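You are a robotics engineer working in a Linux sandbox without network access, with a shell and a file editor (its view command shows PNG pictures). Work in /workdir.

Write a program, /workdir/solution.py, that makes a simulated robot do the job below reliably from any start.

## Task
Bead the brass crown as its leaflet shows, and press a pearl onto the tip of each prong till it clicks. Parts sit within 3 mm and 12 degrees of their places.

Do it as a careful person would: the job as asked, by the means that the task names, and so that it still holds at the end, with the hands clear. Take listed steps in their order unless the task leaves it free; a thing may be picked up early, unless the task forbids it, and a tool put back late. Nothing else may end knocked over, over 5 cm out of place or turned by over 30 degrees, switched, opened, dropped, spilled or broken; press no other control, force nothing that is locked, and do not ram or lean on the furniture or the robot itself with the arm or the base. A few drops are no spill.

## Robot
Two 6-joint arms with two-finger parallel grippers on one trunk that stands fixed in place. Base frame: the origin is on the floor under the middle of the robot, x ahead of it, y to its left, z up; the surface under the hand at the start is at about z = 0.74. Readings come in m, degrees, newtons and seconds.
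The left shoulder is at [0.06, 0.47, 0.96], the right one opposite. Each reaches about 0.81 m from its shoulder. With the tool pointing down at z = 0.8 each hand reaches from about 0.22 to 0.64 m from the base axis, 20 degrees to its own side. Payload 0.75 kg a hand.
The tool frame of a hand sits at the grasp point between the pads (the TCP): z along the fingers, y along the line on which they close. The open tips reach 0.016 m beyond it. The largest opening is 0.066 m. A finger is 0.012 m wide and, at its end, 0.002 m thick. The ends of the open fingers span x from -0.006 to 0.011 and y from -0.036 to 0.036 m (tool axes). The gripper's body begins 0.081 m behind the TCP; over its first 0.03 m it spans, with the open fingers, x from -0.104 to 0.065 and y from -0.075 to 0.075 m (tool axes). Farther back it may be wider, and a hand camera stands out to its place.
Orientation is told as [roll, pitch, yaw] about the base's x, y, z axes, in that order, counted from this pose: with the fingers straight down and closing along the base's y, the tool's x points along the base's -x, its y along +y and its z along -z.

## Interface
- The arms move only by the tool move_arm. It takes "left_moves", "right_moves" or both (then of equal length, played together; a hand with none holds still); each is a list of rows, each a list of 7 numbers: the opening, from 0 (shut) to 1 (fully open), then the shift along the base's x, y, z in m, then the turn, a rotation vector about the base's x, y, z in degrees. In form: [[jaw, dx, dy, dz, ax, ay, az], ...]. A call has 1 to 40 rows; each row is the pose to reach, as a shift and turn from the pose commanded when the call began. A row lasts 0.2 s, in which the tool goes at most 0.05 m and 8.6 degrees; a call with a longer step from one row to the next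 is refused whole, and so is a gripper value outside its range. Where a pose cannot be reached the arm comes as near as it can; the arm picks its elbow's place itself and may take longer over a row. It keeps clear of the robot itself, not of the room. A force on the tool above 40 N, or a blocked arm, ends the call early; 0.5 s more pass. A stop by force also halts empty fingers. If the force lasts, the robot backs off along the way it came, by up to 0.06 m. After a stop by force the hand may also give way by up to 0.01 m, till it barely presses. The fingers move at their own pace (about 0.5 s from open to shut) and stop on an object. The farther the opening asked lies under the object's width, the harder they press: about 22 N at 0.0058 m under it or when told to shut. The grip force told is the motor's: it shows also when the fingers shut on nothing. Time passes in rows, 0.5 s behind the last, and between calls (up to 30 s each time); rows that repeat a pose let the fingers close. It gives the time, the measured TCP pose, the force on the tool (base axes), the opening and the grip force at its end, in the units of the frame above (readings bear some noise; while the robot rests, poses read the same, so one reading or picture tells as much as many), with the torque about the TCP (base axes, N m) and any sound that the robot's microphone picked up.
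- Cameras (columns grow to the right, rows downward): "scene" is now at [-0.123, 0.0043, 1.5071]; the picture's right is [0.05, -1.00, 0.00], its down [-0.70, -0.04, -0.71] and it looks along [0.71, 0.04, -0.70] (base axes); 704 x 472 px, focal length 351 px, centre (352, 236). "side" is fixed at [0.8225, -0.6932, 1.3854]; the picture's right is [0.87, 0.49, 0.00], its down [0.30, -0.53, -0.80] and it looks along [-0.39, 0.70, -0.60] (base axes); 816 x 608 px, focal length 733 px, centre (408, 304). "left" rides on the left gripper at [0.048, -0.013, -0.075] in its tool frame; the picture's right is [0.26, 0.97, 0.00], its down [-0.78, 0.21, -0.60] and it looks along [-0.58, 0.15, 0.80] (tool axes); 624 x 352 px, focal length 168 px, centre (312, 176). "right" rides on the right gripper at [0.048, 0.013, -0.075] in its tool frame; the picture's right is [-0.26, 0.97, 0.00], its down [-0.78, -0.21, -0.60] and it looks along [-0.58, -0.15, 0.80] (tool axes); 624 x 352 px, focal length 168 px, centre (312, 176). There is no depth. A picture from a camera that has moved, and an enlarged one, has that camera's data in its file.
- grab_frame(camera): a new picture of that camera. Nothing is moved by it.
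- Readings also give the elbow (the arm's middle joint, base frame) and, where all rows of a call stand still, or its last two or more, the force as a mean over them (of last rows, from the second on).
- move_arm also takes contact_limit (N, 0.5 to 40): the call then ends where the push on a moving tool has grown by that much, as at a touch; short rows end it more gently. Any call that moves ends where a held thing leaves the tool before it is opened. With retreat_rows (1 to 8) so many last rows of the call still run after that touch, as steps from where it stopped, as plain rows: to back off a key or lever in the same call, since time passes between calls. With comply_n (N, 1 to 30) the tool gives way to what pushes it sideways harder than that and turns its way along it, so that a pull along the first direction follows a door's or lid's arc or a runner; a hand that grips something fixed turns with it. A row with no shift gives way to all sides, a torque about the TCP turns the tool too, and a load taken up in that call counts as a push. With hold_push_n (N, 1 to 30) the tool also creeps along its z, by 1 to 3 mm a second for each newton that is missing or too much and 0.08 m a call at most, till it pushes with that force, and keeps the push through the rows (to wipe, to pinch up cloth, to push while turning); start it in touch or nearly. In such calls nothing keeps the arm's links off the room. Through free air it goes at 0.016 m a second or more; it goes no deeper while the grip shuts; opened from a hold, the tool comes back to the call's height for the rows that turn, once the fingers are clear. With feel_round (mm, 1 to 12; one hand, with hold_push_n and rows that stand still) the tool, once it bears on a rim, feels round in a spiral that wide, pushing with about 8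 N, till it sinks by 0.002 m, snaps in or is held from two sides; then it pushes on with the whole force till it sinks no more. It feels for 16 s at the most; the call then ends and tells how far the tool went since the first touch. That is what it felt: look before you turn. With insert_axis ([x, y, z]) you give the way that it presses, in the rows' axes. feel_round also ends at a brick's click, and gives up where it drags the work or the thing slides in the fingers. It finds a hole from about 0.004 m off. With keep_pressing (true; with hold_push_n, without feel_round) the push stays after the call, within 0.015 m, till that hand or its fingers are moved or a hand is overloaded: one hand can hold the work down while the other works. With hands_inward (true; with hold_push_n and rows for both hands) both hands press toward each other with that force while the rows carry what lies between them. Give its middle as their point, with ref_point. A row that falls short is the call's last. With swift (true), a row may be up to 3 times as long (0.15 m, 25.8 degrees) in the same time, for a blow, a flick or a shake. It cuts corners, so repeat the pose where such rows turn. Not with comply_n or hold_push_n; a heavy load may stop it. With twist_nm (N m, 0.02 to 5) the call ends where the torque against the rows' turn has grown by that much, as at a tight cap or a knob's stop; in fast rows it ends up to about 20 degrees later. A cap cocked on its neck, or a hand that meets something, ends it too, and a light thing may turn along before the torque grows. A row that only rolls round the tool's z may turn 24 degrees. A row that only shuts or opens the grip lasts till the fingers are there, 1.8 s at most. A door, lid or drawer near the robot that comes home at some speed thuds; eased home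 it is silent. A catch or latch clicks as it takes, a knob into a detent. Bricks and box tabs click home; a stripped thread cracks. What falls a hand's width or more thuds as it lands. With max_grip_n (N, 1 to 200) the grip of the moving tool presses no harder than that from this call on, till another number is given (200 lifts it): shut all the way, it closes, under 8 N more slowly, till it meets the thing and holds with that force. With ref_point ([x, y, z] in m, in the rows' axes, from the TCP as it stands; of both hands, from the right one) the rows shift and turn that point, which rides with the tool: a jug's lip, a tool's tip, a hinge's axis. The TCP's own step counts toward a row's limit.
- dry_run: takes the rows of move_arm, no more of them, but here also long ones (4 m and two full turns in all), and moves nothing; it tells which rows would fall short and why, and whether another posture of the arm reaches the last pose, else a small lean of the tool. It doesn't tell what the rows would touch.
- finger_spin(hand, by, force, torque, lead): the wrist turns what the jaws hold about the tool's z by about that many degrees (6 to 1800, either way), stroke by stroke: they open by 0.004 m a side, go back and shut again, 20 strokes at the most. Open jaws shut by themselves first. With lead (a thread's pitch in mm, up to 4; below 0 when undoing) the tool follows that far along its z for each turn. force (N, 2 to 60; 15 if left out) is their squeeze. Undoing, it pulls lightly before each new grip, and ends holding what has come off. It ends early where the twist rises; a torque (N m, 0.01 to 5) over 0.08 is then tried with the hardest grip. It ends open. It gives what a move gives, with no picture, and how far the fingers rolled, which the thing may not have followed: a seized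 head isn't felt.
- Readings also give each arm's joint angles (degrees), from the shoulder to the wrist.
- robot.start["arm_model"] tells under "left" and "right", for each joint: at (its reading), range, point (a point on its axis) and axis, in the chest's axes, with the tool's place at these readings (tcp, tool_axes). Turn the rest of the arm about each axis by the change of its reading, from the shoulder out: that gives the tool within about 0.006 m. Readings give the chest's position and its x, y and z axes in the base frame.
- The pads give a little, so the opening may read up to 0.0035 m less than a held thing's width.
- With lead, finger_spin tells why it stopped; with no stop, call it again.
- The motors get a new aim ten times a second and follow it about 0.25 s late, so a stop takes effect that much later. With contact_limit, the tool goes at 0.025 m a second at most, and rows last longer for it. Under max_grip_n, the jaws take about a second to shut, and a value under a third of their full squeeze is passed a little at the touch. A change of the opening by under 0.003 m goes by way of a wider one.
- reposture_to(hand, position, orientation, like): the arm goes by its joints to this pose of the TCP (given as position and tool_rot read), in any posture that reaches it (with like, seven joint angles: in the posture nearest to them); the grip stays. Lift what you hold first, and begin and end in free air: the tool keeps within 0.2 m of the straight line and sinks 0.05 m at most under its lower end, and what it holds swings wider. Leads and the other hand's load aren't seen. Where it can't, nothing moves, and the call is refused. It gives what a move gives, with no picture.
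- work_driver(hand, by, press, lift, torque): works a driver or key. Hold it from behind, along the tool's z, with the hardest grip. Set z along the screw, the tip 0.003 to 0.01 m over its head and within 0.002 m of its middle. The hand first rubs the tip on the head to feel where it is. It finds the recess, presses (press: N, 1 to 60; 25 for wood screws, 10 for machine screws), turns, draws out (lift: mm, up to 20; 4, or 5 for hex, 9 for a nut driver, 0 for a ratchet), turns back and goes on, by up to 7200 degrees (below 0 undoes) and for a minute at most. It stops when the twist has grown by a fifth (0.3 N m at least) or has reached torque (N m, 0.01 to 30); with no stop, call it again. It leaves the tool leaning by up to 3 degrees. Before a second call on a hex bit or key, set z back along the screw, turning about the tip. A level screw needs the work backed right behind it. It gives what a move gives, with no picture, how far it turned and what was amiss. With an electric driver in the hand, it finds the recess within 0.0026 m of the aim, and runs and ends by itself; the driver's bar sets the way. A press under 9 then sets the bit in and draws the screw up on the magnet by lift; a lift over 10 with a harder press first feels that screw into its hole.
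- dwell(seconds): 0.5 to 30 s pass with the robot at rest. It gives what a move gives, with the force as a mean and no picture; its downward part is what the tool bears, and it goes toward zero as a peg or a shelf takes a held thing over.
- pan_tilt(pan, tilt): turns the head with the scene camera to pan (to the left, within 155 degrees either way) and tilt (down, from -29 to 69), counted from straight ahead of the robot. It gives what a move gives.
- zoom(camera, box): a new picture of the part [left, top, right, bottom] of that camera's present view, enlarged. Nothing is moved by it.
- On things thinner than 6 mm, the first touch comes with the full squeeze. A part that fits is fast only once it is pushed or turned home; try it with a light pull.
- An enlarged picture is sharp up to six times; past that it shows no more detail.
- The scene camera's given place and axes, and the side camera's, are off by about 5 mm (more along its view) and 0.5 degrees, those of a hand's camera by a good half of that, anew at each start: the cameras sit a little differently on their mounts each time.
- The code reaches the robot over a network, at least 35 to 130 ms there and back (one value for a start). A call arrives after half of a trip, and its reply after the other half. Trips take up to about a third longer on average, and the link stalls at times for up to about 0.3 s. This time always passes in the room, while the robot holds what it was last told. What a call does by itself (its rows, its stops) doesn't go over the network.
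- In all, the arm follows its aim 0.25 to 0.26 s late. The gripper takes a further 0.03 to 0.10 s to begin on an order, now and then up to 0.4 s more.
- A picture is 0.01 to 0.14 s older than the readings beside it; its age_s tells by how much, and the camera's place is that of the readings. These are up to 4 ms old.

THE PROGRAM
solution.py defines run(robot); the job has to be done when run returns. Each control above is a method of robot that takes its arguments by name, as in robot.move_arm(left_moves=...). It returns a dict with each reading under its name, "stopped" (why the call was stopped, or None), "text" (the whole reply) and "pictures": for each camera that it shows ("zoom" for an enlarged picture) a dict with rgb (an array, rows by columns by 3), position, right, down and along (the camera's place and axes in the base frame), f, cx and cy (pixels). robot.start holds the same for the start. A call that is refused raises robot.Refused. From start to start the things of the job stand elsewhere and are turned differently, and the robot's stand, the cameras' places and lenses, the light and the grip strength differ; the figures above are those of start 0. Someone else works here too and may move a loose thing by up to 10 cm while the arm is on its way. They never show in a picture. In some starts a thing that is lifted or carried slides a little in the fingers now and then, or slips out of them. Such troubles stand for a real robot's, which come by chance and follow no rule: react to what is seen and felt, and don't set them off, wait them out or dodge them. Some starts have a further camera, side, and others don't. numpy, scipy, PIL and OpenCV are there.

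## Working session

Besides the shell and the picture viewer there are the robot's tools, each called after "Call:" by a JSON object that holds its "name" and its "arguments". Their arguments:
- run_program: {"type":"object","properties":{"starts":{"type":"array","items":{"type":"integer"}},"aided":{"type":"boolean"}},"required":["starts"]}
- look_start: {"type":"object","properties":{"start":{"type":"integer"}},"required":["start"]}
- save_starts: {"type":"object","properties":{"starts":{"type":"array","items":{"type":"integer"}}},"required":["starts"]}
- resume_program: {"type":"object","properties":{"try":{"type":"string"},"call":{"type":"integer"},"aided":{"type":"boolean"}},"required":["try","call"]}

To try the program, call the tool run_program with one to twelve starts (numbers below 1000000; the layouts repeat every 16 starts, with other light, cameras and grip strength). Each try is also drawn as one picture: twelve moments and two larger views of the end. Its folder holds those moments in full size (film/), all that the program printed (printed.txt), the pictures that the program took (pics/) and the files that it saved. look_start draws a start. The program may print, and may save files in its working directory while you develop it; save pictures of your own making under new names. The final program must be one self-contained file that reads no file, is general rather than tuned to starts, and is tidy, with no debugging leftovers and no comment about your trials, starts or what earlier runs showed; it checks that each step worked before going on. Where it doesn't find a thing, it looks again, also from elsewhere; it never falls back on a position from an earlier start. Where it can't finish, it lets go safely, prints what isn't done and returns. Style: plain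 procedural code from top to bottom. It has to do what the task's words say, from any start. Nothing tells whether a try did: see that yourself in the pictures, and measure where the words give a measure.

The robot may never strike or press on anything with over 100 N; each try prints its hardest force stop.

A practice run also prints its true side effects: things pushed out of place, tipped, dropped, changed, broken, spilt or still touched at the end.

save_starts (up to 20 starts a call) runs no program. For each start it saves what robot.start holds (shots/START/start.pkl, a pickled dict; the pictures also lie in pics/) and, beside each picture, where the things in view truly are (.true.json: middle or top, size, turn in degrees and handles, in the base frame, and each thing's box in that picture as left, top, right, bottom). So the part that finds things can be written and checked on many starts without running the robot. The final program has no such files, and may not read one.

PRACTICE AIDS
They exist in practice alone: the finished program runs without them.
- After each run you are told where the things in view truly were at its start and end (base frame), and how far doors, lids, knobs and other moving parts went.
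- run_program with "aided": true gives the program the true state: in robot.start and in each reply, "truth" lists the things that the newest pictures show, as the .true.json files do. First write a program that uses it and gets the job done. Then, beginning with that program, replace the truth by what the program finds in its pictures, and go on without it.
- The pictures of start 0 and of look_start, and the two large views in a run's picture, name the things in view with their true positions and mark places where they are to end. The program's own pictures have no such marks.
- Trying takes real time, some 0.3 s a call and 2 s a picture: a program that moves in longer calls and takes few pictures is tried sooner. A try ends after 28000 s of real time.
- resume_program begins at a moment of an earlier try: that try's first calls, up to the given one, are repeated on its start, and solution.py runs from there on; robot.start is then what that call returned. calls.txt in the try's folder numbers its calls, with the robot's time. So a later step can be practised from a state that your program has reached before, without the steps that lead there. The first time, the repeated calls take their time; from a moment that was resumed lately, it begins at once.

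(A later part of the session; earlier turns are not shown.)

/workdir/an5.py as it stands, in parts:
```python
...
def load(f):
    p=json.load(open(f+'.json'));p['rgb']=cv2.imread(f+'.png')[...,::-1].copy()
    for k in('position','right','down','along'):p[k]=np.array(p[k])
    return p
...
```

```bash
cd /workdir && sed -n 1180,1767p solution.py | head -c 29000
```

```text
def plan_righting(cell, part, axes):
    """Two grips whose tilts differ so that a lying part is set down with its hole turned downward.

    A hole that faces upward takes two such turns. Where there is no room for them, the part is swung round.
    """
    kind, foot, walls, arm = part["kind"], part["foot"], obstacles(cell, but_part=part), cell["busy"]
    heading, tilt = np.degrees([np.arctan2(axes[1, 2], axes[0, 2]), np.arccos(axes[2, 2])])
    half = min(tilt if tilt < 100 else tilt - 70, 78) / 2
    take = best_grip(arm, kind, foot, 20, walls, (0.008,))
    pairs = [(dearer(take, 10), make_grip(arm, kind, foot, take.get("heading", 0) + 50, 20, 0.005, walls))]
    for turned, way in [(0, 1), (180, -1)] + [(0, -1)] * int(kind != "pearl" and tilt > 80):
        offset = (heading + turned - bearing(arm, foot) + 180) % 360 - 180
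        take = make_grip(arm, kind, foot, heading + turned, 9 - way * half, 0.008, walls)
        leave = best_grip(arm, kind, foot, 9 + way * half, walls, (0.005,))
        pairs.append((dearer(take, (offset / 60)**2 + 4 * (way > 0 and kind != "pearl")), leave))
    return cheapest(dict(cost=take["cost"] + leave["cost"], take=take, leave=leave) for take, leave in pairs)


def plan_return(cell, name):
    """A grip on a tray's rim, as wide as for a pearl, both where the tray is and where it belongs."""
    walls, options = obstacles(cell), []
    for arm, edge, along, way, tilt in itertools.product(cell["arms"].values(), range(4), (-0.04, 0, 0.04), (90, -90),
                                                         (7, 16, 25, 34)):
        side = turn(2, edge * np.pi / 2)
        spot = side @ [TRAY_HALF[edge % 2] - 0.004, along, TRAY_RIM - 0.002]
        take, leave = (
            make_grip(arm, "pearl", middle + axes @ spot, np.degrees(yaw_of(axes @ side)) + way, tilt, 0.007, walls)
            for axes, middle in (cell["trays"][name], cell["homes"][name]))
        if take["cost"] + leave["cost"] < np.inf:
            winding = np.abs(take["joints"] - leave["joints"]).max() + np.abs(take["joints"][3::2]).max() / 2
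            cost = take["cost"] + leave["cost"] + (tilt / 12)**2 + (winding / 40)**2 + 20 * abs(along)
            options.append(dict(cost=cost, take=take, leave=leave))
    return cheapest(options)


def plan_loosening(cell, part):
    """How to draw a part off a pin with a steep hand, and to set it down only a short way off.

    A part that is caught turns the tray till two of its ten flats lie on the pads, so the grips keep
    to those flats. By turns they close firmly along the line to the pin and lightly across it.
    """
    kind, foot, walls = part["kind"], part["foot"], obstacles(cell, but_part=part)
    tray, way = pin_under(cell, part)
    tries, take = cell["loosened"].count(kind), NO_WAY
    if tries >= 40 or strayed(cell, tray, 0.04, 25):
        return NO_WAY
    for arm, tilt, flat in itertools.product(cell["arms"].values(), range(4, 47, 3), range(0, 360, 36)):
        heading, askew = np.degrees(np.arctan2(way[1], way[0])) + flat, (flat + 90 * tries) % 180 - 90
        cost = (askew / 18)**2 + ((tilt - 8) / 6)**2 + ((heading - bearing(arm, foot) + 180) % 360 - 180)**2 / 60**2
        if cost < take["cost"]:
            take = cheapest([take, dearer(make_grip(arm, kind, foot, heading, tilt, 0.006, walls), cost)])
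    if take["cost"] == np.inf:
        return NO_WAY
    deep = UP * part_height(kind) / 2 + leaning(take["heading"], take["tilt"]) @ [0.0077, 0, 0.0072]
    take["offset"] = np.r_[deep[:2], max(deep[2], take["offset"][2])]
    leaves = []
    for length, angle in itertools.product((0.012, 0.016, 0.02), np.radians(np.arange(0, 360, 20))):
        spot = foot + length * turn(2, angle)[:, 0]
        if room_at(above_floor(walls, foot), spot) > part_radius(kind) + 0.005:
            leave = make_grip(take["arm"], kind, spot, take["heading"], take["tilt"], 0.005, walls)
            leaves.append(dearer(leave, 100 * length))
    leave = cheapest(leaves)
    return dict(cost=take["cost"] + leave["cost"], part=part, take=take, leave=leave, tray=tray,
                force=LIGHT_GRIP if tries % 2 else FULL_GRIP)


def plan_next(cell, wanted):
    """The easiest next move toward filling these prongs: onto one, to a free spot or off a pin."""
    direct, takers, takes = [], {}, {}
    parts = [part for kind in sorted(set(wanted.values()))
             for part in [part for part in cell["parts"] if part["kind"] == kind][:lacking(cell, kind)]]
    pinned = [part for part in parts if pin_under(cell, part)]
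    parts = [part for part in parts if not pin_under(cell, part)]
    for (prong, kind), arm in itertools.product(wanted.items(), cell["arms"].values()):
        if arm["side"] * (prong - 3) > 0:
            continue
        goal = seat(cell["crown"], prong, cell["stacks"][prong]) + UP * LAST_SLIDE * (kind != "pearl")
        walls = obstacles(cell, but_prong=prong)
        leaves = [best_grip(arm, kind, goal, tilt, walls, (0.004, 0.002)) for tilt in CROWN_TILTS]
        if cheapest(leaves)["cost"] < takers.get(prong, (np.inf,))[0]:
            takers[prong] = cheapest(leaves)["cost"], arm
        for index, part in enumerate(parts):
            if part["kind"] != kind or cheapest(leaves)["cost"] == np.inf:
                continue
            if (index, arm["name"]) not in takes:
                takes[index, arm["name"]] = pick_grips(cell, arm, part, CROWN_TILTS)
            for take, leave, tilt in zip(takes[index, arm["name"]], leaves, CROWN_TILTS):
                cost = take["cost"] + leave["cost"] + ((tilt - 38) / 6)**2
                order = 2 * (arm is not cell["busy"]) - 4 * arm["side"] * part["foot"][1] - 0.5 * (prong == 3)
                direct.append(dict(cost=cost + order, effort=cost, part=part, take=take, leave=leave, prong=prong))
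    easy = cheapest(option for option in direct if option["effort"] < 7)
    if easy["cost"] < np.inf:
        return easy
    options = [dict(option, cost=option["effort"]) for option in direct]
    for part in parts:
        needy = [takers[prong] for prong in takers if wanted[prong] == part["kind"]]
        if needy and part.get("relayed", 0) < 2:
            effort, taker = min(needy, key=lambda need: need[0])
            options.append(dearer(plan_relay(cell, part, taker), effort + 4))
    return cheapest(options + [dearer(plan_loosening(cell, part), 30) for part in pinned])


def clear_path(cell, arm, goal, jaw):
    """Postures that lead to a goal over a path that is no higher than it needs to be."""
    ends = arm["now"], goal
    heights = [hand_pose(arm, end)[0][2] for end in ends]
    points = hand_points((arm["gap"], FULL_GAP * (jaw or 0)))
    walls = np.vstack([obstacles(cell), posts(cell["stand"], 1, TABLE)])
    for height in np.arange(TABLE + 0.04, TABLE + 0.15, 0.01):
        start, end = (shifted(arm, joints, UP * max(0, height - z)) for joints, z in zip(ends, heights))
        if all(clearance(*hand_pose(arm, joints), points, walls) > 0.014 for joints in stretch(arm, start, end, 0.012)):
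            break
    return [start] * int(height > heights[0]) + [end] + [goal] * int(height > heights[1])


def travel(cell, arm, goal, jaw=None):
    """Go to a posture with the other arm out of the way. A move that ends early is taken up once more."""
    for other in cell["arms"].values():
        if other is not arm and other is cell["busy"]:
            rest(cell, other)
    cell["busy"] = arm
    return any(move(cell, arm, clear_path(cell, arm, goal, jaw), jaw) for _ in range(2))


def rest(cell, arm):
    if arm is cell["busy"]:
        travel(cell, arm, rest_posture(arm))
        cell["busy"] = None


# ---------------------------------------------------------------- picking up and setting down

def locate(cell, arm, kind, foot, reach, enough):
    """The axes and the foot of a loose part near this place, as the hand sees it, or None.

    It counts as upright if the share of its outline that fits an upright part is enough.
    """
    view = snap(cell, arm["name"], foot + UP * part_height(kind) / 2, reach + part_radius(kind) + 0.004)
    hide_hand(view, arm)
    guesses = [(np.eye(3), foot)]
    for colour in ("pearl", "shaded pearl") if kind == "pearl" else (kind,):
        guesses.append(slide(view, part_outline, (kind, colour), guesses[0], reach)[0])
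    pose, share = max((fit_part(view, kind, guess) for guess in guesses), key=lambda fitted: fitted[1])
    if 0.15 < share < enough:
        pose, share = fit_stance(view, kind, pose[1])
    inner = project(view, pose[1] + 0.6 * part_body(kind) + 0.2 * part_height(kind) * UP)
    likeness = sample(view["maps"]["white" if kind == "pearl" else kind], inner[None]).mean()
    return pose if share > 0.25 and likeness > 0.4 else None


def expected_error(cell, arm, place):
    """How far from the head's map this hand will find a place, going by the places it has seen."""
    places, errors = np.array([(cell["stand"], np.zeros(3))] + arm["errors"]).transpose(1, 0, 2)
    weights = 1 / (np.sum((places - place)**2, axis=1) + 0.05**2)**2
    return weights @ errors / weights.sum()


def holding(arm, kind):
    return arm["jaw"] == 0 and abs(arm["gap"] - 2 * part_radius(kind) + 0.001) < 0.004


def laden(arm):
    return arm["jaw"] == 0 and arm["gap"] > 0.003


def hover(cell, grip, height, jaw=None):
    """Bring a hand to this height over the place of a grip."""
    arm = grip["arm"]
    travel(cell, arm, shifted(arm, grip["joints"], expected_error(cell, arm, grip["foot"]) + height * UP), jaw)


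def reach_for(cell, part, grip):
    """Lead the open fingers around a part by sight. Gives its foot as the hand sees it, or None."""
    arm, kind = grip["arm"], part["kind"]
    foot = part["foot"] + expected_error(cell, arm, part["foot"])
    hover(cell, grip, 0.033, grip["jaw"])
    for reach in (part["doubt"], 0.008, 0.008, 0.008, 0.008, 0.008):
        seen = locate(cell, arm, kind, foot, reach, 0 if kind == "pearl" else 0.4)
        if seen is None:
            cell["empty"].append(part["foot"])
            return None
        foot, part["upright"] = seen[1], seen[0][2, 2] > 0.9
        goal, directions = foot + grip["offset"], hand_directions(arm)
        error = goal - toe_of(arm)
        if error[2] > -0.008:
            settle(cell, arm, goal, directions, (0.001, 0.0005, 0.0009), tries=4)
            if np.all(np.abs(directions @ (goal - toe_of(arm))) < (0.0022, 0.0017, 0.0022)):
                return foot
        elif np.linalg.norm(error[:2]) > 0.003:
            move(cell, arm, [shifted(arm, arm["now"], error + 0.024 * UP)], pace=0.012)
        else:
            glide(cell, arm, error + 0.002 * UP, 0.005)
    return None


def take_hold(cell, part, grip):
    """Shut the fingers on a part. Gives where its foot lies from the toe, in the hand's axes, or None."""
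    arm = grip["arm"]
    foot = reach_for(cell, part, grip)
    if foot is not None:
        arm["errors"].append((part["foot"], foot - part["foot"]))
        set_jaw(cell, arm, 0, rows=4)
        if holding(arm, part["kind"]):
            toe, axes = hand_pose(arm, arm["now"])
            cell["parts"] = [other for other in cell["parts"] if other is not part]
            return axes.T @ (foot - toe) * [1, 0, 1]
        set_jaw(cell, arm, grip["jaw"])
    cell["failed"].append((part["foot"], arm["name"], grip["heading"]))
    return None


def held_middle(arm, kind, held):
    toe, axes = hand_pose(arm, arm["now"])
    return toe + axes @ held + UP * part_height(kind) / 2


def let_go(cell, arm, jaw):
    """Open the fingers a little and draw them back the way they point."""
    set_jaw(cell, arm, jaw, rows=4)
    move(cell, arm, [shifted(arm, arm["now"], 0.01 * UP - 0.02 * hand_pose(arm, arm["now"])[1][:, 2])], pace=0.008)


def touch_down(cell, arm, steps=8):
    """Lower the hand till the ground stops it or what it holds, and ease off."""
    for _ in range(steps):
        height, gap = toe_of(arm)[2], arm["gap"]
        glide(cell, arm, -0.006 * UP, 0.002)
        if height - toe_of(arm)[2] < 0.002 or gap - arm["gap"] > 0.004:
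            break
    set_jaw(cell, arm, arm["jaw"], rows=2)


def pick_up(cell, part, grip):
    """Take hold of a part and lift it. One that doesn't come up is let go again."""
    held = take_hold(cell, part, grip)
    if held is None or glide(cell, grip["arm"], 0.016 * UP, 0.005):
        return held
    touch_down(cell, grip["arm"])
    let_go(cell, grip["arm"], grip["jaw"])
    return None


def set_down(cell, part, grip):
    """Carry the held part to a place on the table and leave it there."""
    arm = grip["arm"]
    hover(cell, grip, 0.012)
    if laden(arm):
        touch_down(cell, arm)
    if not laden(arm):
        return False
    let_go(cell, arm, grip["jaw"])
    part.update(foot=grip["foot"], relayed=part.get("relayed", 0) + 1)
    cell["parts"].insert(0, part)
    return True


def look_round(cell, arm, part):
    """Look at a part from all sides. Gives its axes if it is seen to lie on its side, else None."""
    kind, foot = part["kind"], part["foot"] + expected_error(cell, arm, part["foot"])
    for heading in bearing(arm, foot) + np.array([0, 45, 90, 130, -45, -90, -130]):
        behind = part["foot"] - 0.04 * turn(2, np.radians(heading))[:, 0]
        grip = cheapest(make_grip(arm, kind, behind + height * UP, heading, 44, 0.015, obstacles(cell))
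                        for height in (0.008, 0.016, 0.024))
        if grip["cost"] > 2:
            continue
        hover(cell, grip, 0.01, grip["jaw"])
        seen = locate(cell, arm, kind, foot, 0.025, 1)
        if seen is not None and seen[0][2, 2] < 0.9:
            part["foot"] = part["foot"] + (seen[1] - foot) * [1, 1, 0]
            return seen[0]
    return None


def put_aside(cell, part, take):
    """Set the held part down on a free spot, facing a new way, and turn it upright if it lies on its side."""
    arm, walls, old = take["arm"], obstacles(cell), take["heading"] + np.array([-40, -20, 0, 20])
    spots = free_spots(walls, [0.42, 0.25 * arm["side"], TABLE])[:20]
    leave = cheapest([dearer(best_grip(arm, part["kind"], spot, take["tilt"], walls, (0.005,), old), rank / 10)
                      for rank, spot in enumerate(spots)] + [dearer(take, 100)])
    for turns_left in (3, 2, 1, 0):
        axes = look_round(cell, arm, part) if set_down(cell, part, leave) and turns_left else None
        plan = NO_WAY if axes is None else plan_righting(cell, part, axes)
        if plan["cost"] > 15 or pick_up(cell, part, plan["take"]) is None:
            return
        leave = plan["leave"]


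def sight_held(cell, arm, kind, held):
    """From a picture, where the held part's foot now lies from the toe and how far its top leans ahead."""
    toe, axes = hand_pose(arm, arm["now"])
    view = snap(cell, arm["name"], held_middle(arm, kind, held), 0.025)
    (_, foot), _ = fit_part(view, kind, (np.eye(3), toe + axes @ held), (3, 1, 0.3))
    return axes.T @ (foot - toe), 0 if kind == "pearl" else lean_of(view, kind, foot, axes[:, 1])


def slipping(arm, kind, first, held):
    """Whether the held part has crept far on the pads, or near to their front edge."""
    middle = held + hand_pose(arm, arm["now"])[1].T @ UP * part_height(kind) / 2
    return not holding(arm, kind) or np.linalg.norm(held - first) > 0.0045 or middle[0] < -0.01


def draw_off_pin(cell, arm, kind, held):
    """Pull gently upward till the hand bears no load. Gives the part's lean, or None where it slips or stays."""
    first = held = sight_held(cell, arm, kind, held)[0]
    if slipping(arm, kind, first, held):
        return None
    raised = shifted(arm, arm["now"], 0.012 * UP)
    play(cell, arm, [raised + lead(arm, raised, 0)])
    for seconds in [1] * 4 + [2] * 4 + [4] * 8 + [8] * 5 + [15] * 30:
        reply = cell["robot"].dwell(seconds=seconds)
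        take_readings(cell, reply)
        held, lean = sight_held(cell, arm, kind, held)
        if slipping(arm, kind, first, held):
            break
        if seconds == 15 and reply[arm["name"] + "_mean force"][2] > -0.3:
            return lean
    return None


def loosen(cell, plan):
    """Draw a part off the pin that it may be caught on, and stand it upright beside it."""
    take, kind = plan["take"], plan["part"]["kind"]
    arm = take["arm"]
    cell["loosened"].append(kind)
    limit_grip(cell, arm, plan["force"])
    held = take_hold(cell, plan["part"], take)
    lean = None if held is None else draw_off_pin(cell, arm, kind, held)
    if lean is not None:
        toe, axes = hand_pose(arm, arm["now"])
        middle, upright = held_middle(arm, kind, held), spin(-np.radians(lean) * (abs(lean) > 6) * axes[:, 1])
        move(cell, arm, [posture_near(arm, arm["now"], middle + upright @ (toe - middle) + 0.003 * UP, upright @ axes)])
        glide(cell, arm, plan["leave"]["foot"] - take["foot"], 0.004)
        touch_down(cell, arm)
    let_go(cell, arm, take["jaw"])
    limit_grip(cell, arm, FULL_GRIP)


def return_tray(cell, name):
    """Take a tray that has followed a caught part by its rim, and slide it back to its place."""
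    for _ in range(3):
        survey(cell)
        plan = plan_return(cell, name) if strayed(cell, name, 0.018, 9) else NO_WAY
        if plan["cost"] == np.inf:
            return
        take, arm = plan["take"], plan["take"]["arm"]
        hover(cell, take, 0.015, take["jaw"])
        touch_down(cell, arm)
        set_jaw(cell, arm, 0, rows=4)
        if 0.004 < arm["gap"] < 0.012:
            toe, _ = hand_pose(arm, take["joints"])
            move(cell, arm, [shifted(arm, plan["leave"]["joints"], toe_of(arm) - toe)], pace=0.005)
        let_go(cell, arm, take["jaw"])


# ---------------------------------------------------------------- threading

def hide_threaded(cell, view, crown):
    for kind, foot in threaded(cell, crown):
        hide(view, 1.1 * part_body(kind) + foot)


def sight_prong(cell, arm, load):
    """From one picture, update where the part lies in the hand and where the crown stands."""
    if not holding(arm, load["kind"]):
        return False
    kind, crown = load["kind"], load["crown"]
    toe, axes = hand_pose(arm, arm["now"])
    cups = crown[1] + CUPS[np.abs(np.arange(7) - np.clip(load["prong"], 2, 4)) <= 2] @ crown[0].T
    lens = camera(cell, arm["name"])
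    cups = cups[(cups - lens["eye"]) @ lens["axes"][:, 2] > 0.06]
    view = snap(cell, arm["name"], np.vstack([cups - 0.01 * UP, toe]), 0.018)
    (_, foot), share = fit_part(view, kind, (np.eye(3), toe + axes @ load["held"]), (3, 1, 0.3), sizes=(0,))
    hide_hand(view, arm)
    hide(view, part_body(kind) + foot)
    hide_threaded(cell, view, crown)
    crown = find_crown(view, crown, 0.012)
    if share < 0.28 or crown is None:
        return False
    load.update(held=axes.T @ (foot - toe), crown=crown)
    return True


def from_tip(arm, load):
    """How far the held part's foot is ahead of its prong's tip, beside it and above it."""
    toe, axes = hand_pose(arm, arm["now"])
    return hand_directions(arm) @ (toe + axes @ load["held"] - prong_tip(load["crown"], load["prong"]))


def line_up(cell, arm, load, ahead):
    """Bring the held part over its prong's tip by sight, so far ahead of it."""
    for _ in range(6):
        if not sight_prong(cell, arm, load):
            return False
        error, directions = np.array([ahead, 0, 0.003]) - from_tip(arm, load), hand_directions(arm)
        settled = settle(cell, arm, toe_of(arm) + error @ directions, directions, (0.0005, 0.0005, 0.0012))
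        if settled and np.linalg.norm(error) < 0.0025:
            return True
    return False


def clicked(cell):
    return "snap" in cell["heard"] or "click" in cell["heard"]


def lower_onto_tip(cell, arm, load):
    """Lower the held part gently. Tells whether the prong's tip is then inside it."""
    for depth in (0.004 if load["kind"] == "pearl" else 0.005, 0.006):
        glide(cell, arm, -UP * (from_tip(arm, load)[2] + depth), 0.002)
        if clicked(cell):
            return True
        if not sight_prong(cell, arm, load):
            return False
        offset = from_tip(arm, load)
        if offset[2] > -0.0018 or np.linalg.norm(offset[:2]) > 0.003:
            return False
        if offset[2] < -0.0034:
            return True
    return False


def start_on_prong(cell, arm, load):
    """Get the prong's tip into the held part. After a miss, aim a little nearer or farther."""
    for ahead in (0, -0.0012, 0.0012):
        if not line_up(cell, arm, load, ahead):
            break
        if lower_onto_tip(cell, arm, load):
            return True
        glide(cell, arm, UP * (0.006 - from_tip(arm, load)[2]), 0.003)
    glide(cell, arm, 0.012 * UP, 0.003)
    return False


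def press_home(cell, arm, load):
    """Press on the held pearl till it clicks. Leaning the hand round in a spiral straightens one that sits askew."""
    for _ in range(2):
        if not clicked(cell):
            play(cell, arm, [arm["aim"] + [0, step, 0, 0, 0, 0] for step in (0.2, 0.4, 0.4)])
    pose, pivot = hand_pose(arm, arm["now"]), held_middle(arm, "pearl", load["held"])
    leans = [np.radians(angle) * turn(2, (k - 1) * np.pi / 3) @ hand_directions(arm)[0]
             for k, angle in enumerate((0, 10, 9, 9, 10, 10, 12, 19, 15, 15, 19, 0))]
    for start, end in zip(leans, leans[1:]):
        if not clicked(cell):
            sway(cell, arm, pose, pivot, np.linspace(start, end, 8)[1:], 5)
    set_jaw(cell, arm, 0, rows=2)
    return clicked(cell)


def comes_off(cell, arm, load):
    """Pull lightly at a pearl that gave no click. One that holds to its prong is lowered again."""
    glide(cell, arm, 0.007 * UP, 0.002)
    loose = sight_prong(cell, arm, load) and from_tip(arm, load)[2] > -0.0055
    glide(cell, arm, (0.014 if loose else -0.005) * UP, 0.002)
    return loose


def thread(cell, kind, grip, held, prong):
    """Put the held part onto a prong: a bead down to its seat, a pearl till it clicks."""
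    arm, tip = grip["arm"], prong_tip(cell["crown"], prong)
    load = dict(kind=kind, held=held, prong=prong, crown=cell["crown"])
    travel(cell, arm, shifted(arm, grip["joints"], tip + 0.012 * UP - grip["foot"]))
    cell["heard"] = ""
    if not start_on_prong(cell, arm, load):
        return False
    if kind != "pearl":
        glide(cell, arm, UP * min(grip["foot"][2] - tip[2] - from_tip(arm, load)[2], -0.003), 0.003)
    elif not press_home(cell, arm, load):
        if comes_off(cell, arm, load):
            return False
        cell["unclicked"].append(prong)
    let_go(cell, arm, grip["jaw"])
    cell["stacks"][prong].append(kind)
    return True


# ---------------------------------------------------------------- the job

def get_ready(cell):
    """Calibrate the cameras and the hands against the crown. Each gets several views to do it from."""
    for arm in cell["arms"].values():
        found = any(calibrate_fingers(cell, arm, tilt) for tilt in (15, 25, 5, 35))
        move(cell, arm, [rest_posture(arm)])
        if not found:
            return False
    if not any(calibrate_head(cell, tilt) for tilt in (48, 42, 54)):
        return False
    survey(cell)
    return all(any(calibrate_hand(cell, cell["arms"][name], tilt) for tilt in (38, 46, 32))
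               for name in ("right", "left"))


def inspect_crown(cell):
    """Find the crown anew from the head. Gives the prongs whose top part isn't seen on them."""
    for arm in cell["arms"].values():
        rest(cell, arm)
    for reach in (0.012, 0.12):
        view = snap(cell, "scene", cell["crown"][1], 0.08 + reach)
        hide_threaded(cell, view, cell["crown"])
        seen = find_crown(view, cell["crown"], reach)
        if seen is not None:
            break
    else:
        return [prong for prong, stack in enumerate(cell["stacks"]) if stack]
    cell["crown"] = turn(2, yaw_of(seen[0])), onto_level(view, project(view, seen[1]), TABLE + CUP_HEIGHT)
    bare = []
    for prong, stack in enumerate(cell["stacks"]):
        for kind in stack[-1:]:
            spots = seat(seen, prong, stack[:-1]) + 0.4 * part_body(kind) + 0.3 * part_height(kind) * UP
            likeness = sample(view["maps"]["white" if kind == "pearl" else kind], project(view, spots)[None]).mean()
            if likeness < 0.3:
                bare.append(prong)
    return bare


def take_stock(cell):
    """Look over the crown and the table. A part that lies about instead of on its prong is wanted again."""
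    bare = inspect_crown(cell)
    survey(cell)
    cell["unseen"] = []
    for prong in bare:
        if surplus(cell, cell["parts"], cell["stacks"][prong][-1]) > 0:
            cell["stacks"][prong].pop()
        else:
            cell["unseen"].append(prong)


def carry_out(cell, plan):
    """Make one planned move. Tells whether the part is surely where it was to go."""
    part, arm = plan["part"], plan["take"]["arm"]
    if "tray" in plan:
        loosen(cell, plan)
        return_tray(cell, plan["tray"])
        return False
    held = pick_up(cell, part, plan["take"])
    if held is None:
        return False
    if part["upright"] and "prong" not in plan:
        return set_down(cell, part, plan["leave"])
    if part["upright"] and thread(cell, part["kind"], plan["leave"], held, plan["prong"]):
        return True
    if laden(arm):
        put_aside(cell, part, plan["take"])
    return False


def open_places(cell, number):
    """What the leaflet's step with this number still wants, by prong."""
    return {prong: kind for prong, kind in STEPS[number].items()
            if len(cell["stacks"][prong]) < sum(prong in step for step in STEPS[:number + 1])}


def follow_leaflet(cell):
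    """Work through the steps in their order, taking stock after each step and after each doubtful move."""
    doubts = idle = 0
    while doubts <= 12 and idle <= 2:
        number = next((number for number in range(len(STEPS)) if open_places(cell, number)), None)
        if number is None:
            return
        plan = plan_next(cell, open_places(cell, number))
        idle = idle + 1 if plan["cost"] == np.inf else 0
        sure = not idle and carry_out(cell, plan)
        if not sure or not open_places(cell, number):
            take_stock(cell)
        if not sure and "tray" not in plan:
            doubts += 1
            search_by_hand(cell)


def run(robot):
    cell = dict(robot=robot, arms={name: new_arm(robot.start, name) for name in SIDES},
                stacks=[[] for _ in CUPS], busy=None, heard="", trays={}, homes={},
                failed=[], empty=[], loosened=[], unseen=[], unclicked=[])
    take_readings(cell, robot.start)
    try:
        if get_ready(cell):
            follow_leaflet(cell)
    except robot.Refused as refusal:
        print(f"Stopped, as a call was refused: {refusal}")
    for arm in cell["arms"].values():
        if laden(arm):
            touch_down(cell, arm, 30)
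            let_go(cell, arm, 0.4)
        rest(cell, arm)
    undone = [f"no {kind} on prong {prong + 1}" for number in range(len(STEPS))
              for prong, kind in open_places(cell, number).items()]
    undone += [f"the top part isn't seen on prong {prong + 1}" for prong in cell["unseen"]]
    undone += [f"the pearl on prong {prong + 1} hasn't clicked" for prong in cell["unclicked"]]
    undone += [f"the {name} tray isn't back in its place" for name in cell["trays"] if strayed(cell, name, 0.05, 30)]
    print("Not done: " + "; ".join(undone) if undone else "The crown is beaded and every pearl is pressed home.")
```

```bash
cd /workdir && cat runs/081_start125/pics/555_zoom.json; echo; cat > t80.py <<'E'
import glob,json,sys,numpy as np
R=sorted([d for p in sys.argv[1:] for d in glob.glob(f'runs/{p}*')],key=lambda d:int(d.split('start')[1]))
for d in R:
    Z=sorted(glob.glob(d+'/pics/*_zoom.json'),key=lambda p:int(p.split('/')[-1].split('_')[0]))
    calls=[l.split() for l in open(d+'/calls.txt') if l.strip()]
    zi=[i for i,c in enumerate(calls) if c[3]=='zoom']
    head=[json.load(open(z))['position'][2]>1.3 for z in Z]
    groups=[];last=-9
    for z,h,i in zip(Z,head,zi):
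        if h:
            if i-last>2: groups.append((int(z.split('/')[-1].split('_')[0]),round(float(calls[i][1]))))
            last=i
    dw=[i for i,c in enumerate(calls) if c[3]=='dwell']
    pulls=[round(float(calls[i][1])) for k,i in enumerate(dw) if k==0 or i-dw[k-1]>3]
    print(d.split('/')[1],len(Z),len(zi),'looks',len(groups),groups,'pulls',len(pulls),pulls)
E
python3 t80.py 080 081
```

```text
{"position": [-0.1258, -0.0001, 1.5023], "right": [-0.0014, -1.0, 0.0], "down": [-0.7429, 0.0011, -0.6694], "along": [0.6694, -0.001, -0.7429], "f": 2057.5, "cx": 217.9, "cy": 319.4, "age_s": 0.046}
080_start112 384 384 looks 31 [(11, 14), (72, 119), (214, 340), (239, 376), (253, 407), (287, 458), (318, 505), (359, 565), (373, 596), (400, 640), (414, 673), (448, 727), (462, 759), (496, 813), (519, 859), (544, 900), (558, 930), (581, 972), (611, 1016), (625, 1048), (656, 1095), (679, 1137), (693, 1166), (731, 1224), (744, 1255), (780, 1307), (815, 1363), (828, 1395), (860, 1456), (888, 1503), (1110, 1876)] pulls 15 [364, 436, 487, 541, 626, 708, 794, 888, 961, 1004, 1080, 1125, 1203, 1283, 1341]
080_start113 120 120 looks 5 [(11, 14), (230, 356), (262, 414), (288, 459), (504, 828)] pulls 0 []
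080_start114 127 127 looks 5 [(11, 14), (248, 406), (276, 459), (303, 504), (515, 870)] pulls 0 []
080_start115 130 130 looks 6 [(11, 14), (118, 182), (253, 429), (280, 481), (308, 531), (507, 875)] pulls 0 []
080_start116 124 124 looks 6 [(11, 14), (212, 354), (259, 439), (284, 486), (309, 532), (484, 831)] pulls 0 []
080_start117 333 333 looks 20 [(11, 14), (90, 136), (210, 323), (234, 358), (255, 399), (269, 431), (321, 515), (348, 560), (400, 645), (415, 679), (440, 724), (460, 760), (501, 827), (514, 856), (585, 1009), (665, 1208), (706, 1334), (740, 1390), (762, 1430), (969, 1783)] pulls 8 [348, 462, 549, 591, 714, 801, 887, 1046]
080_start118 141 141 looks 7 [(11, 14), (226, 366), (261, 418), (303, 483), (329, 531), (336, 548), (531, 883)] pulls 0 []
080_start119 124 124 looks 5 [(11, 14), (256, 423), (304, 508), (334, 562), (522, 864)] pulls 0 []
081_start120 141 141 looks 6 [(11, 15), (138, 201), (292, 478), (328, 539), (358, 593), (582, 982)] pulls 0 []
081_start121 134 134 looks 5 [(11, 14), (249, 394), (276, 440), (322, 515), (546, 892)] pulls 0 []
081_start122 156 156 looks 6 [(11, 14), (233, 352), (316, 571), (347, 629), (372, 676), (613, 1075)] pulls 1 [374]
081_start123 139 139 looks 6 [(11, 14), (238, 383), (269, 434), (318, 504), (344, 548), (544, 878)] pulls 0 []
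081_start124 161 161 looks 8 [(11, 14), (111, 160), (148, 217), (316, 499), (343, 551), (370, 599), (564, 968), (630, 1088)] pulls 0 []
081_start125 131 131 looks 5 [(11, 14), (249, 393), (301, 477), (340, 536), (555, 899)] pulls 0 []
081_start126 166 166 looks 7 [(11, 14), (214, 326), (296, 512), (331, 570), (359, 617), (367, 637), (607, 1019)] pulls 1 [348]
081_start127 161 161 looks 6 [(11, 14), (282, 489), (334, 582), (357, 625), (381, 669), (616, 1055)] pulls 1 [357]
```

```bash
cd /workdir && cat > t81.py <<'E'
import glob,cv2,numpy as np,sys
def strip(d,n,before=5,after=3):
    Z=sorted(glob.glob(f'runs/{d}/pics/*_zoom.png'),key=lambda p:int(p.split('/')[-1].split('_')[0]))
    N=[int(p.split('/')[-1].split('_')[0]) for p in Z];k=N.index(n);row=[]
    for j in range(k-before,k+after):
        im=cv2.resize(cv2.imread(Z[j]),(250,150),interpolation=cv2.INTER_AREA);cv2.putText(im,f'{d[-3:]}:{N[j]}',(3,14),0,.5,(0,0,255),2);row.append(im)
    return np.hstack(row)
E=[('080_start112',72),('080_start115',118),('080_start116',212),('080_start117',90),('080_start118',226),('080_start118',336),('081_start120',138),('081_start123',238),('081_start124',111),('081_start124',148),('081_start124',564),('081_start126',214),('081_start126',367)]
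if __name__=='__main__':
    cv2.imwrite('pics/retries.png',np.vstack([strip(d,n,5,1) for d,n in E]))
E
python3 t81.py
```

```text
(no output)
```

View /workdir/pics/retries.png

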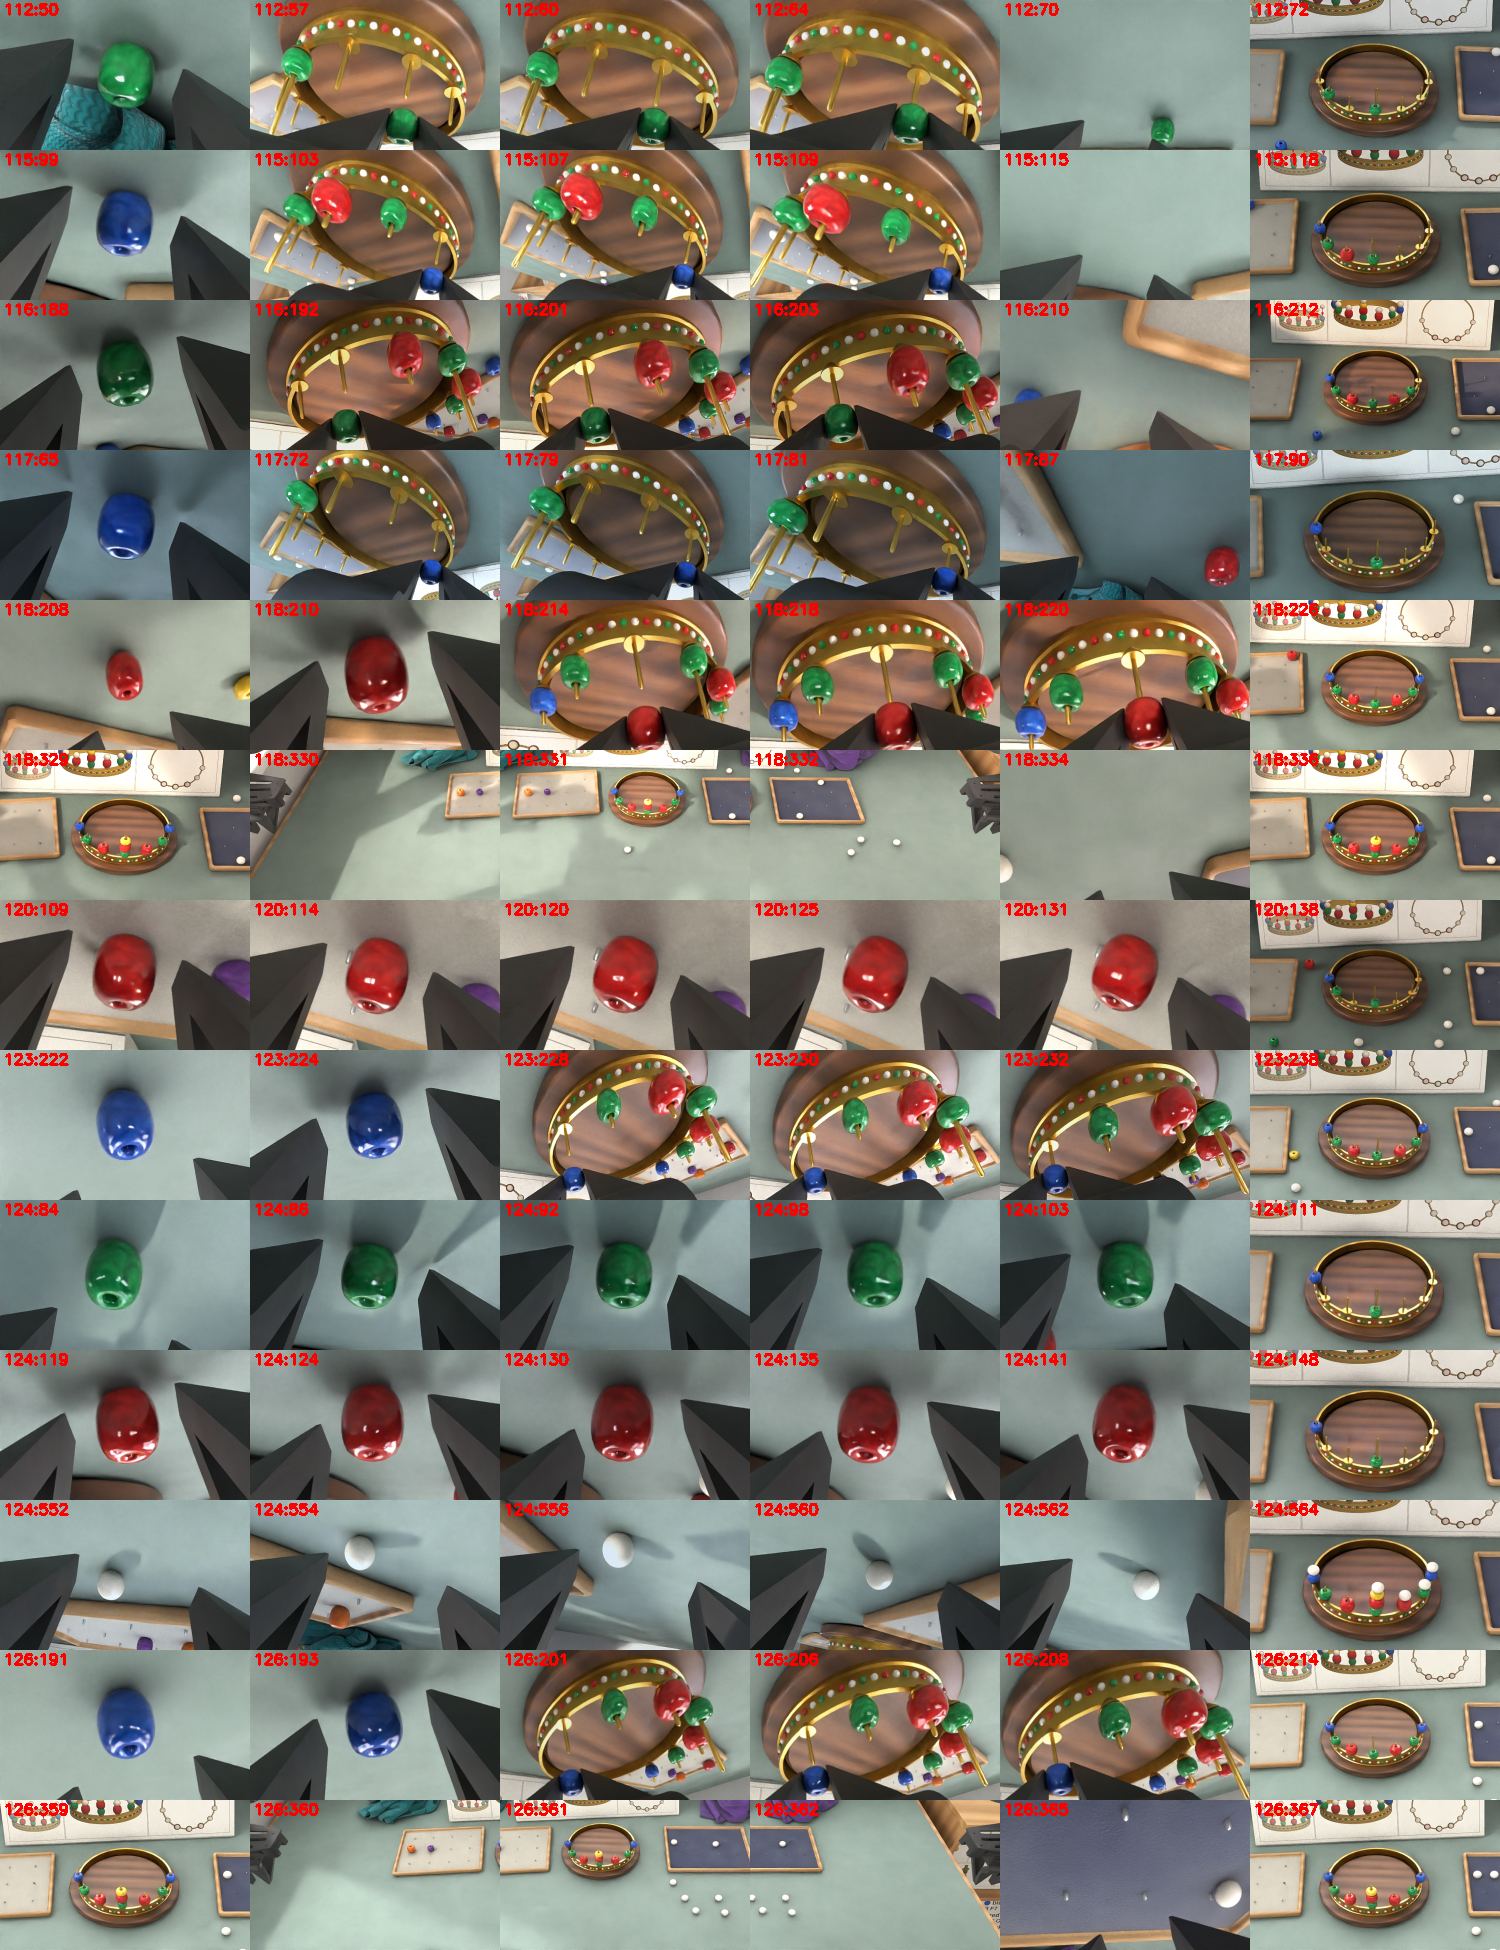

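```bash
cd /workdir && python3 - <<'E'
from t81 import *
rows=[strip('080_start118',261,5,1),strip('081_start123',269,5,1),strip('081_start124',552,13,-7),strip('081_start124',552,7,-1),strip('080_start112',239,5,1),strip('080_start112',287,5,1),strip('080_start117',234,5,1),strip('080_start117',321,5,1)]
cv2.imwrite('pics/retries2.png',np.vstack(rows))
E
sed -n 490,520p runs/081_start124/calls.txt | tr '\n' ';'; echo; grep -n "^import\|^from\|open(\|print(" solution.py; grep -n -i "start [0-9]\|trial\|debug\|earlier run" solution.py
```

```text
490 879.9 s move_arm;491 880.9 s move_arm;492 882.7 s move_arm;493 882.8 s zoom;494 885.7 s move_arm;495 891.5 s move_arm;496 893.3 s move_arm;497 895.1 s move_arm;498 896.2 s move_arm;499 897.6 s move_arm;500 899.6 s move_arm;501 904.3 s move_arm;502 904.4 s zoom;503 916.0 s move_arm;504 916.1 s zoom;505 926.8 s move_arm;506 926.9 s zoom;507 941.0 s move_arm;508 946.0 s move_arm;509 946.1 s zoom;510 955.5 s move_arm;511 955.6 s zoom;512 967.8 s move_arm;513 968.0 s zoom;514 968.6 s zoom;515 968.8 s zoom;516 969.1 s zoom;517 980.8 s move_arm;518 980.9 s zoom;519 982.3 s move_arm;520 982.4 s zoom;
6:import itertools
8:import cv2
9:import numpy as np
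10:from scipy.spatial.transform import Rotation
1756:        print(f"Stopped, as a call was refused: {refusal}")
1767:    print("Not done: " + "; ".join(undone) if undone else "The crown is beaded and every pearl is pressed home.")
```

View /workdir/pics/retries2.png

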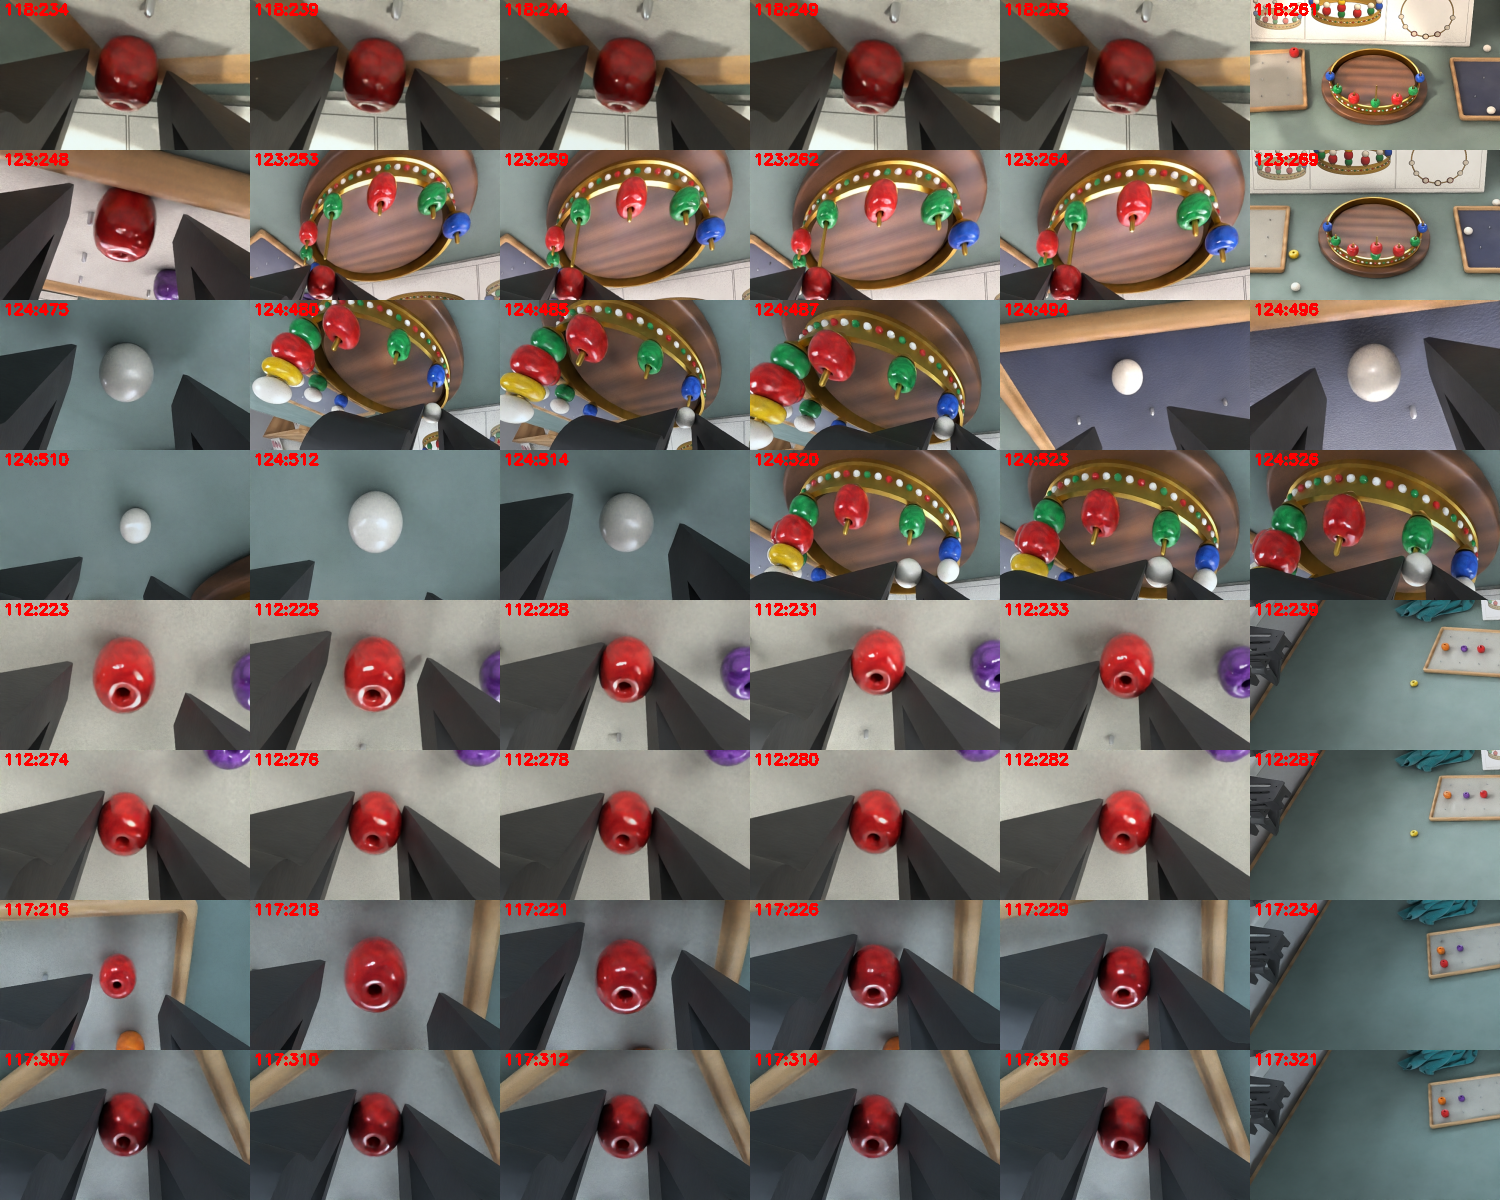

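```bash
cd /workdir && python3 - <<'E'
from t81 import *
rows=[strip('081_start123',318,5,1),strip('081_start124',552,4,2),strip('081_start122',316,8,-2),strip('081_start127',282,8,-2)]
cv2.imwrite('pics/retries3.png',np.vstack(rows))
E
sed -n 474,502p runs/081_start124/calls.txt | tr '\n' ';'; cmp solution.py runs/081_start127/solution.py && echo same
```

```text
474 850.9 s zoom;475 852.4 s move_arm;476 854.2 s move_arm;477 854.3 s zoom;478 855.8 s move_arm;479 857.0 s move_arm;480 859.1 s move_arm;481 861.2 s move_arm;482 863.2 s move_arm;483 865.3 s move_arm;484 867.3 s move_arm;485 869.5 s move_arm;486 871.5 s move_arm;487 873.7 s move_arm;488 875.8 s move_arm;489 877.8 s move_arm;490 879.9 s move_arm;491 880.9 s move_arm;492 882.7 s move_arm;493 882.8 s zoom;494 885.7 s move_arm;495 891.5 s move_arm;496 893.3 s move_arm;497 895.1 s move_arm;498 896.2 s move_arm;499 897.6 s move_arm;500 899.6 s move_arm;501 904.3 s move_arm;502 904.4 s zoom;same
```

View /workdir/pics/retries3.png

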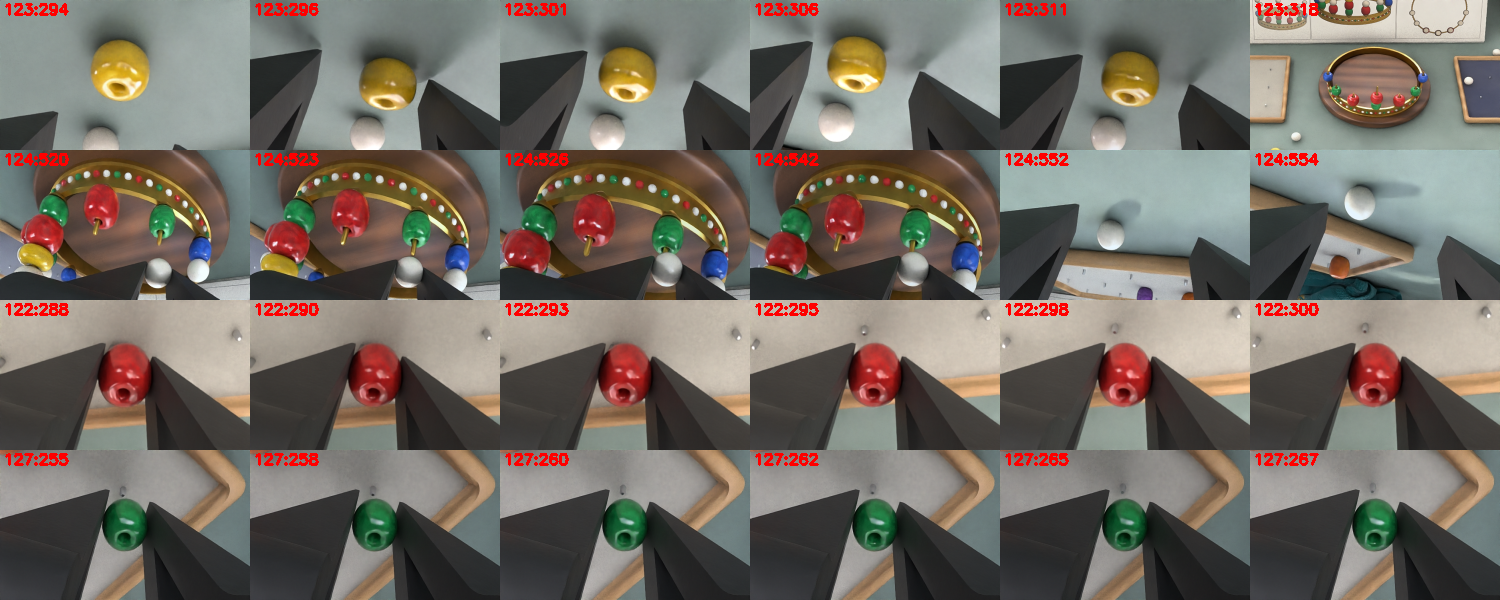

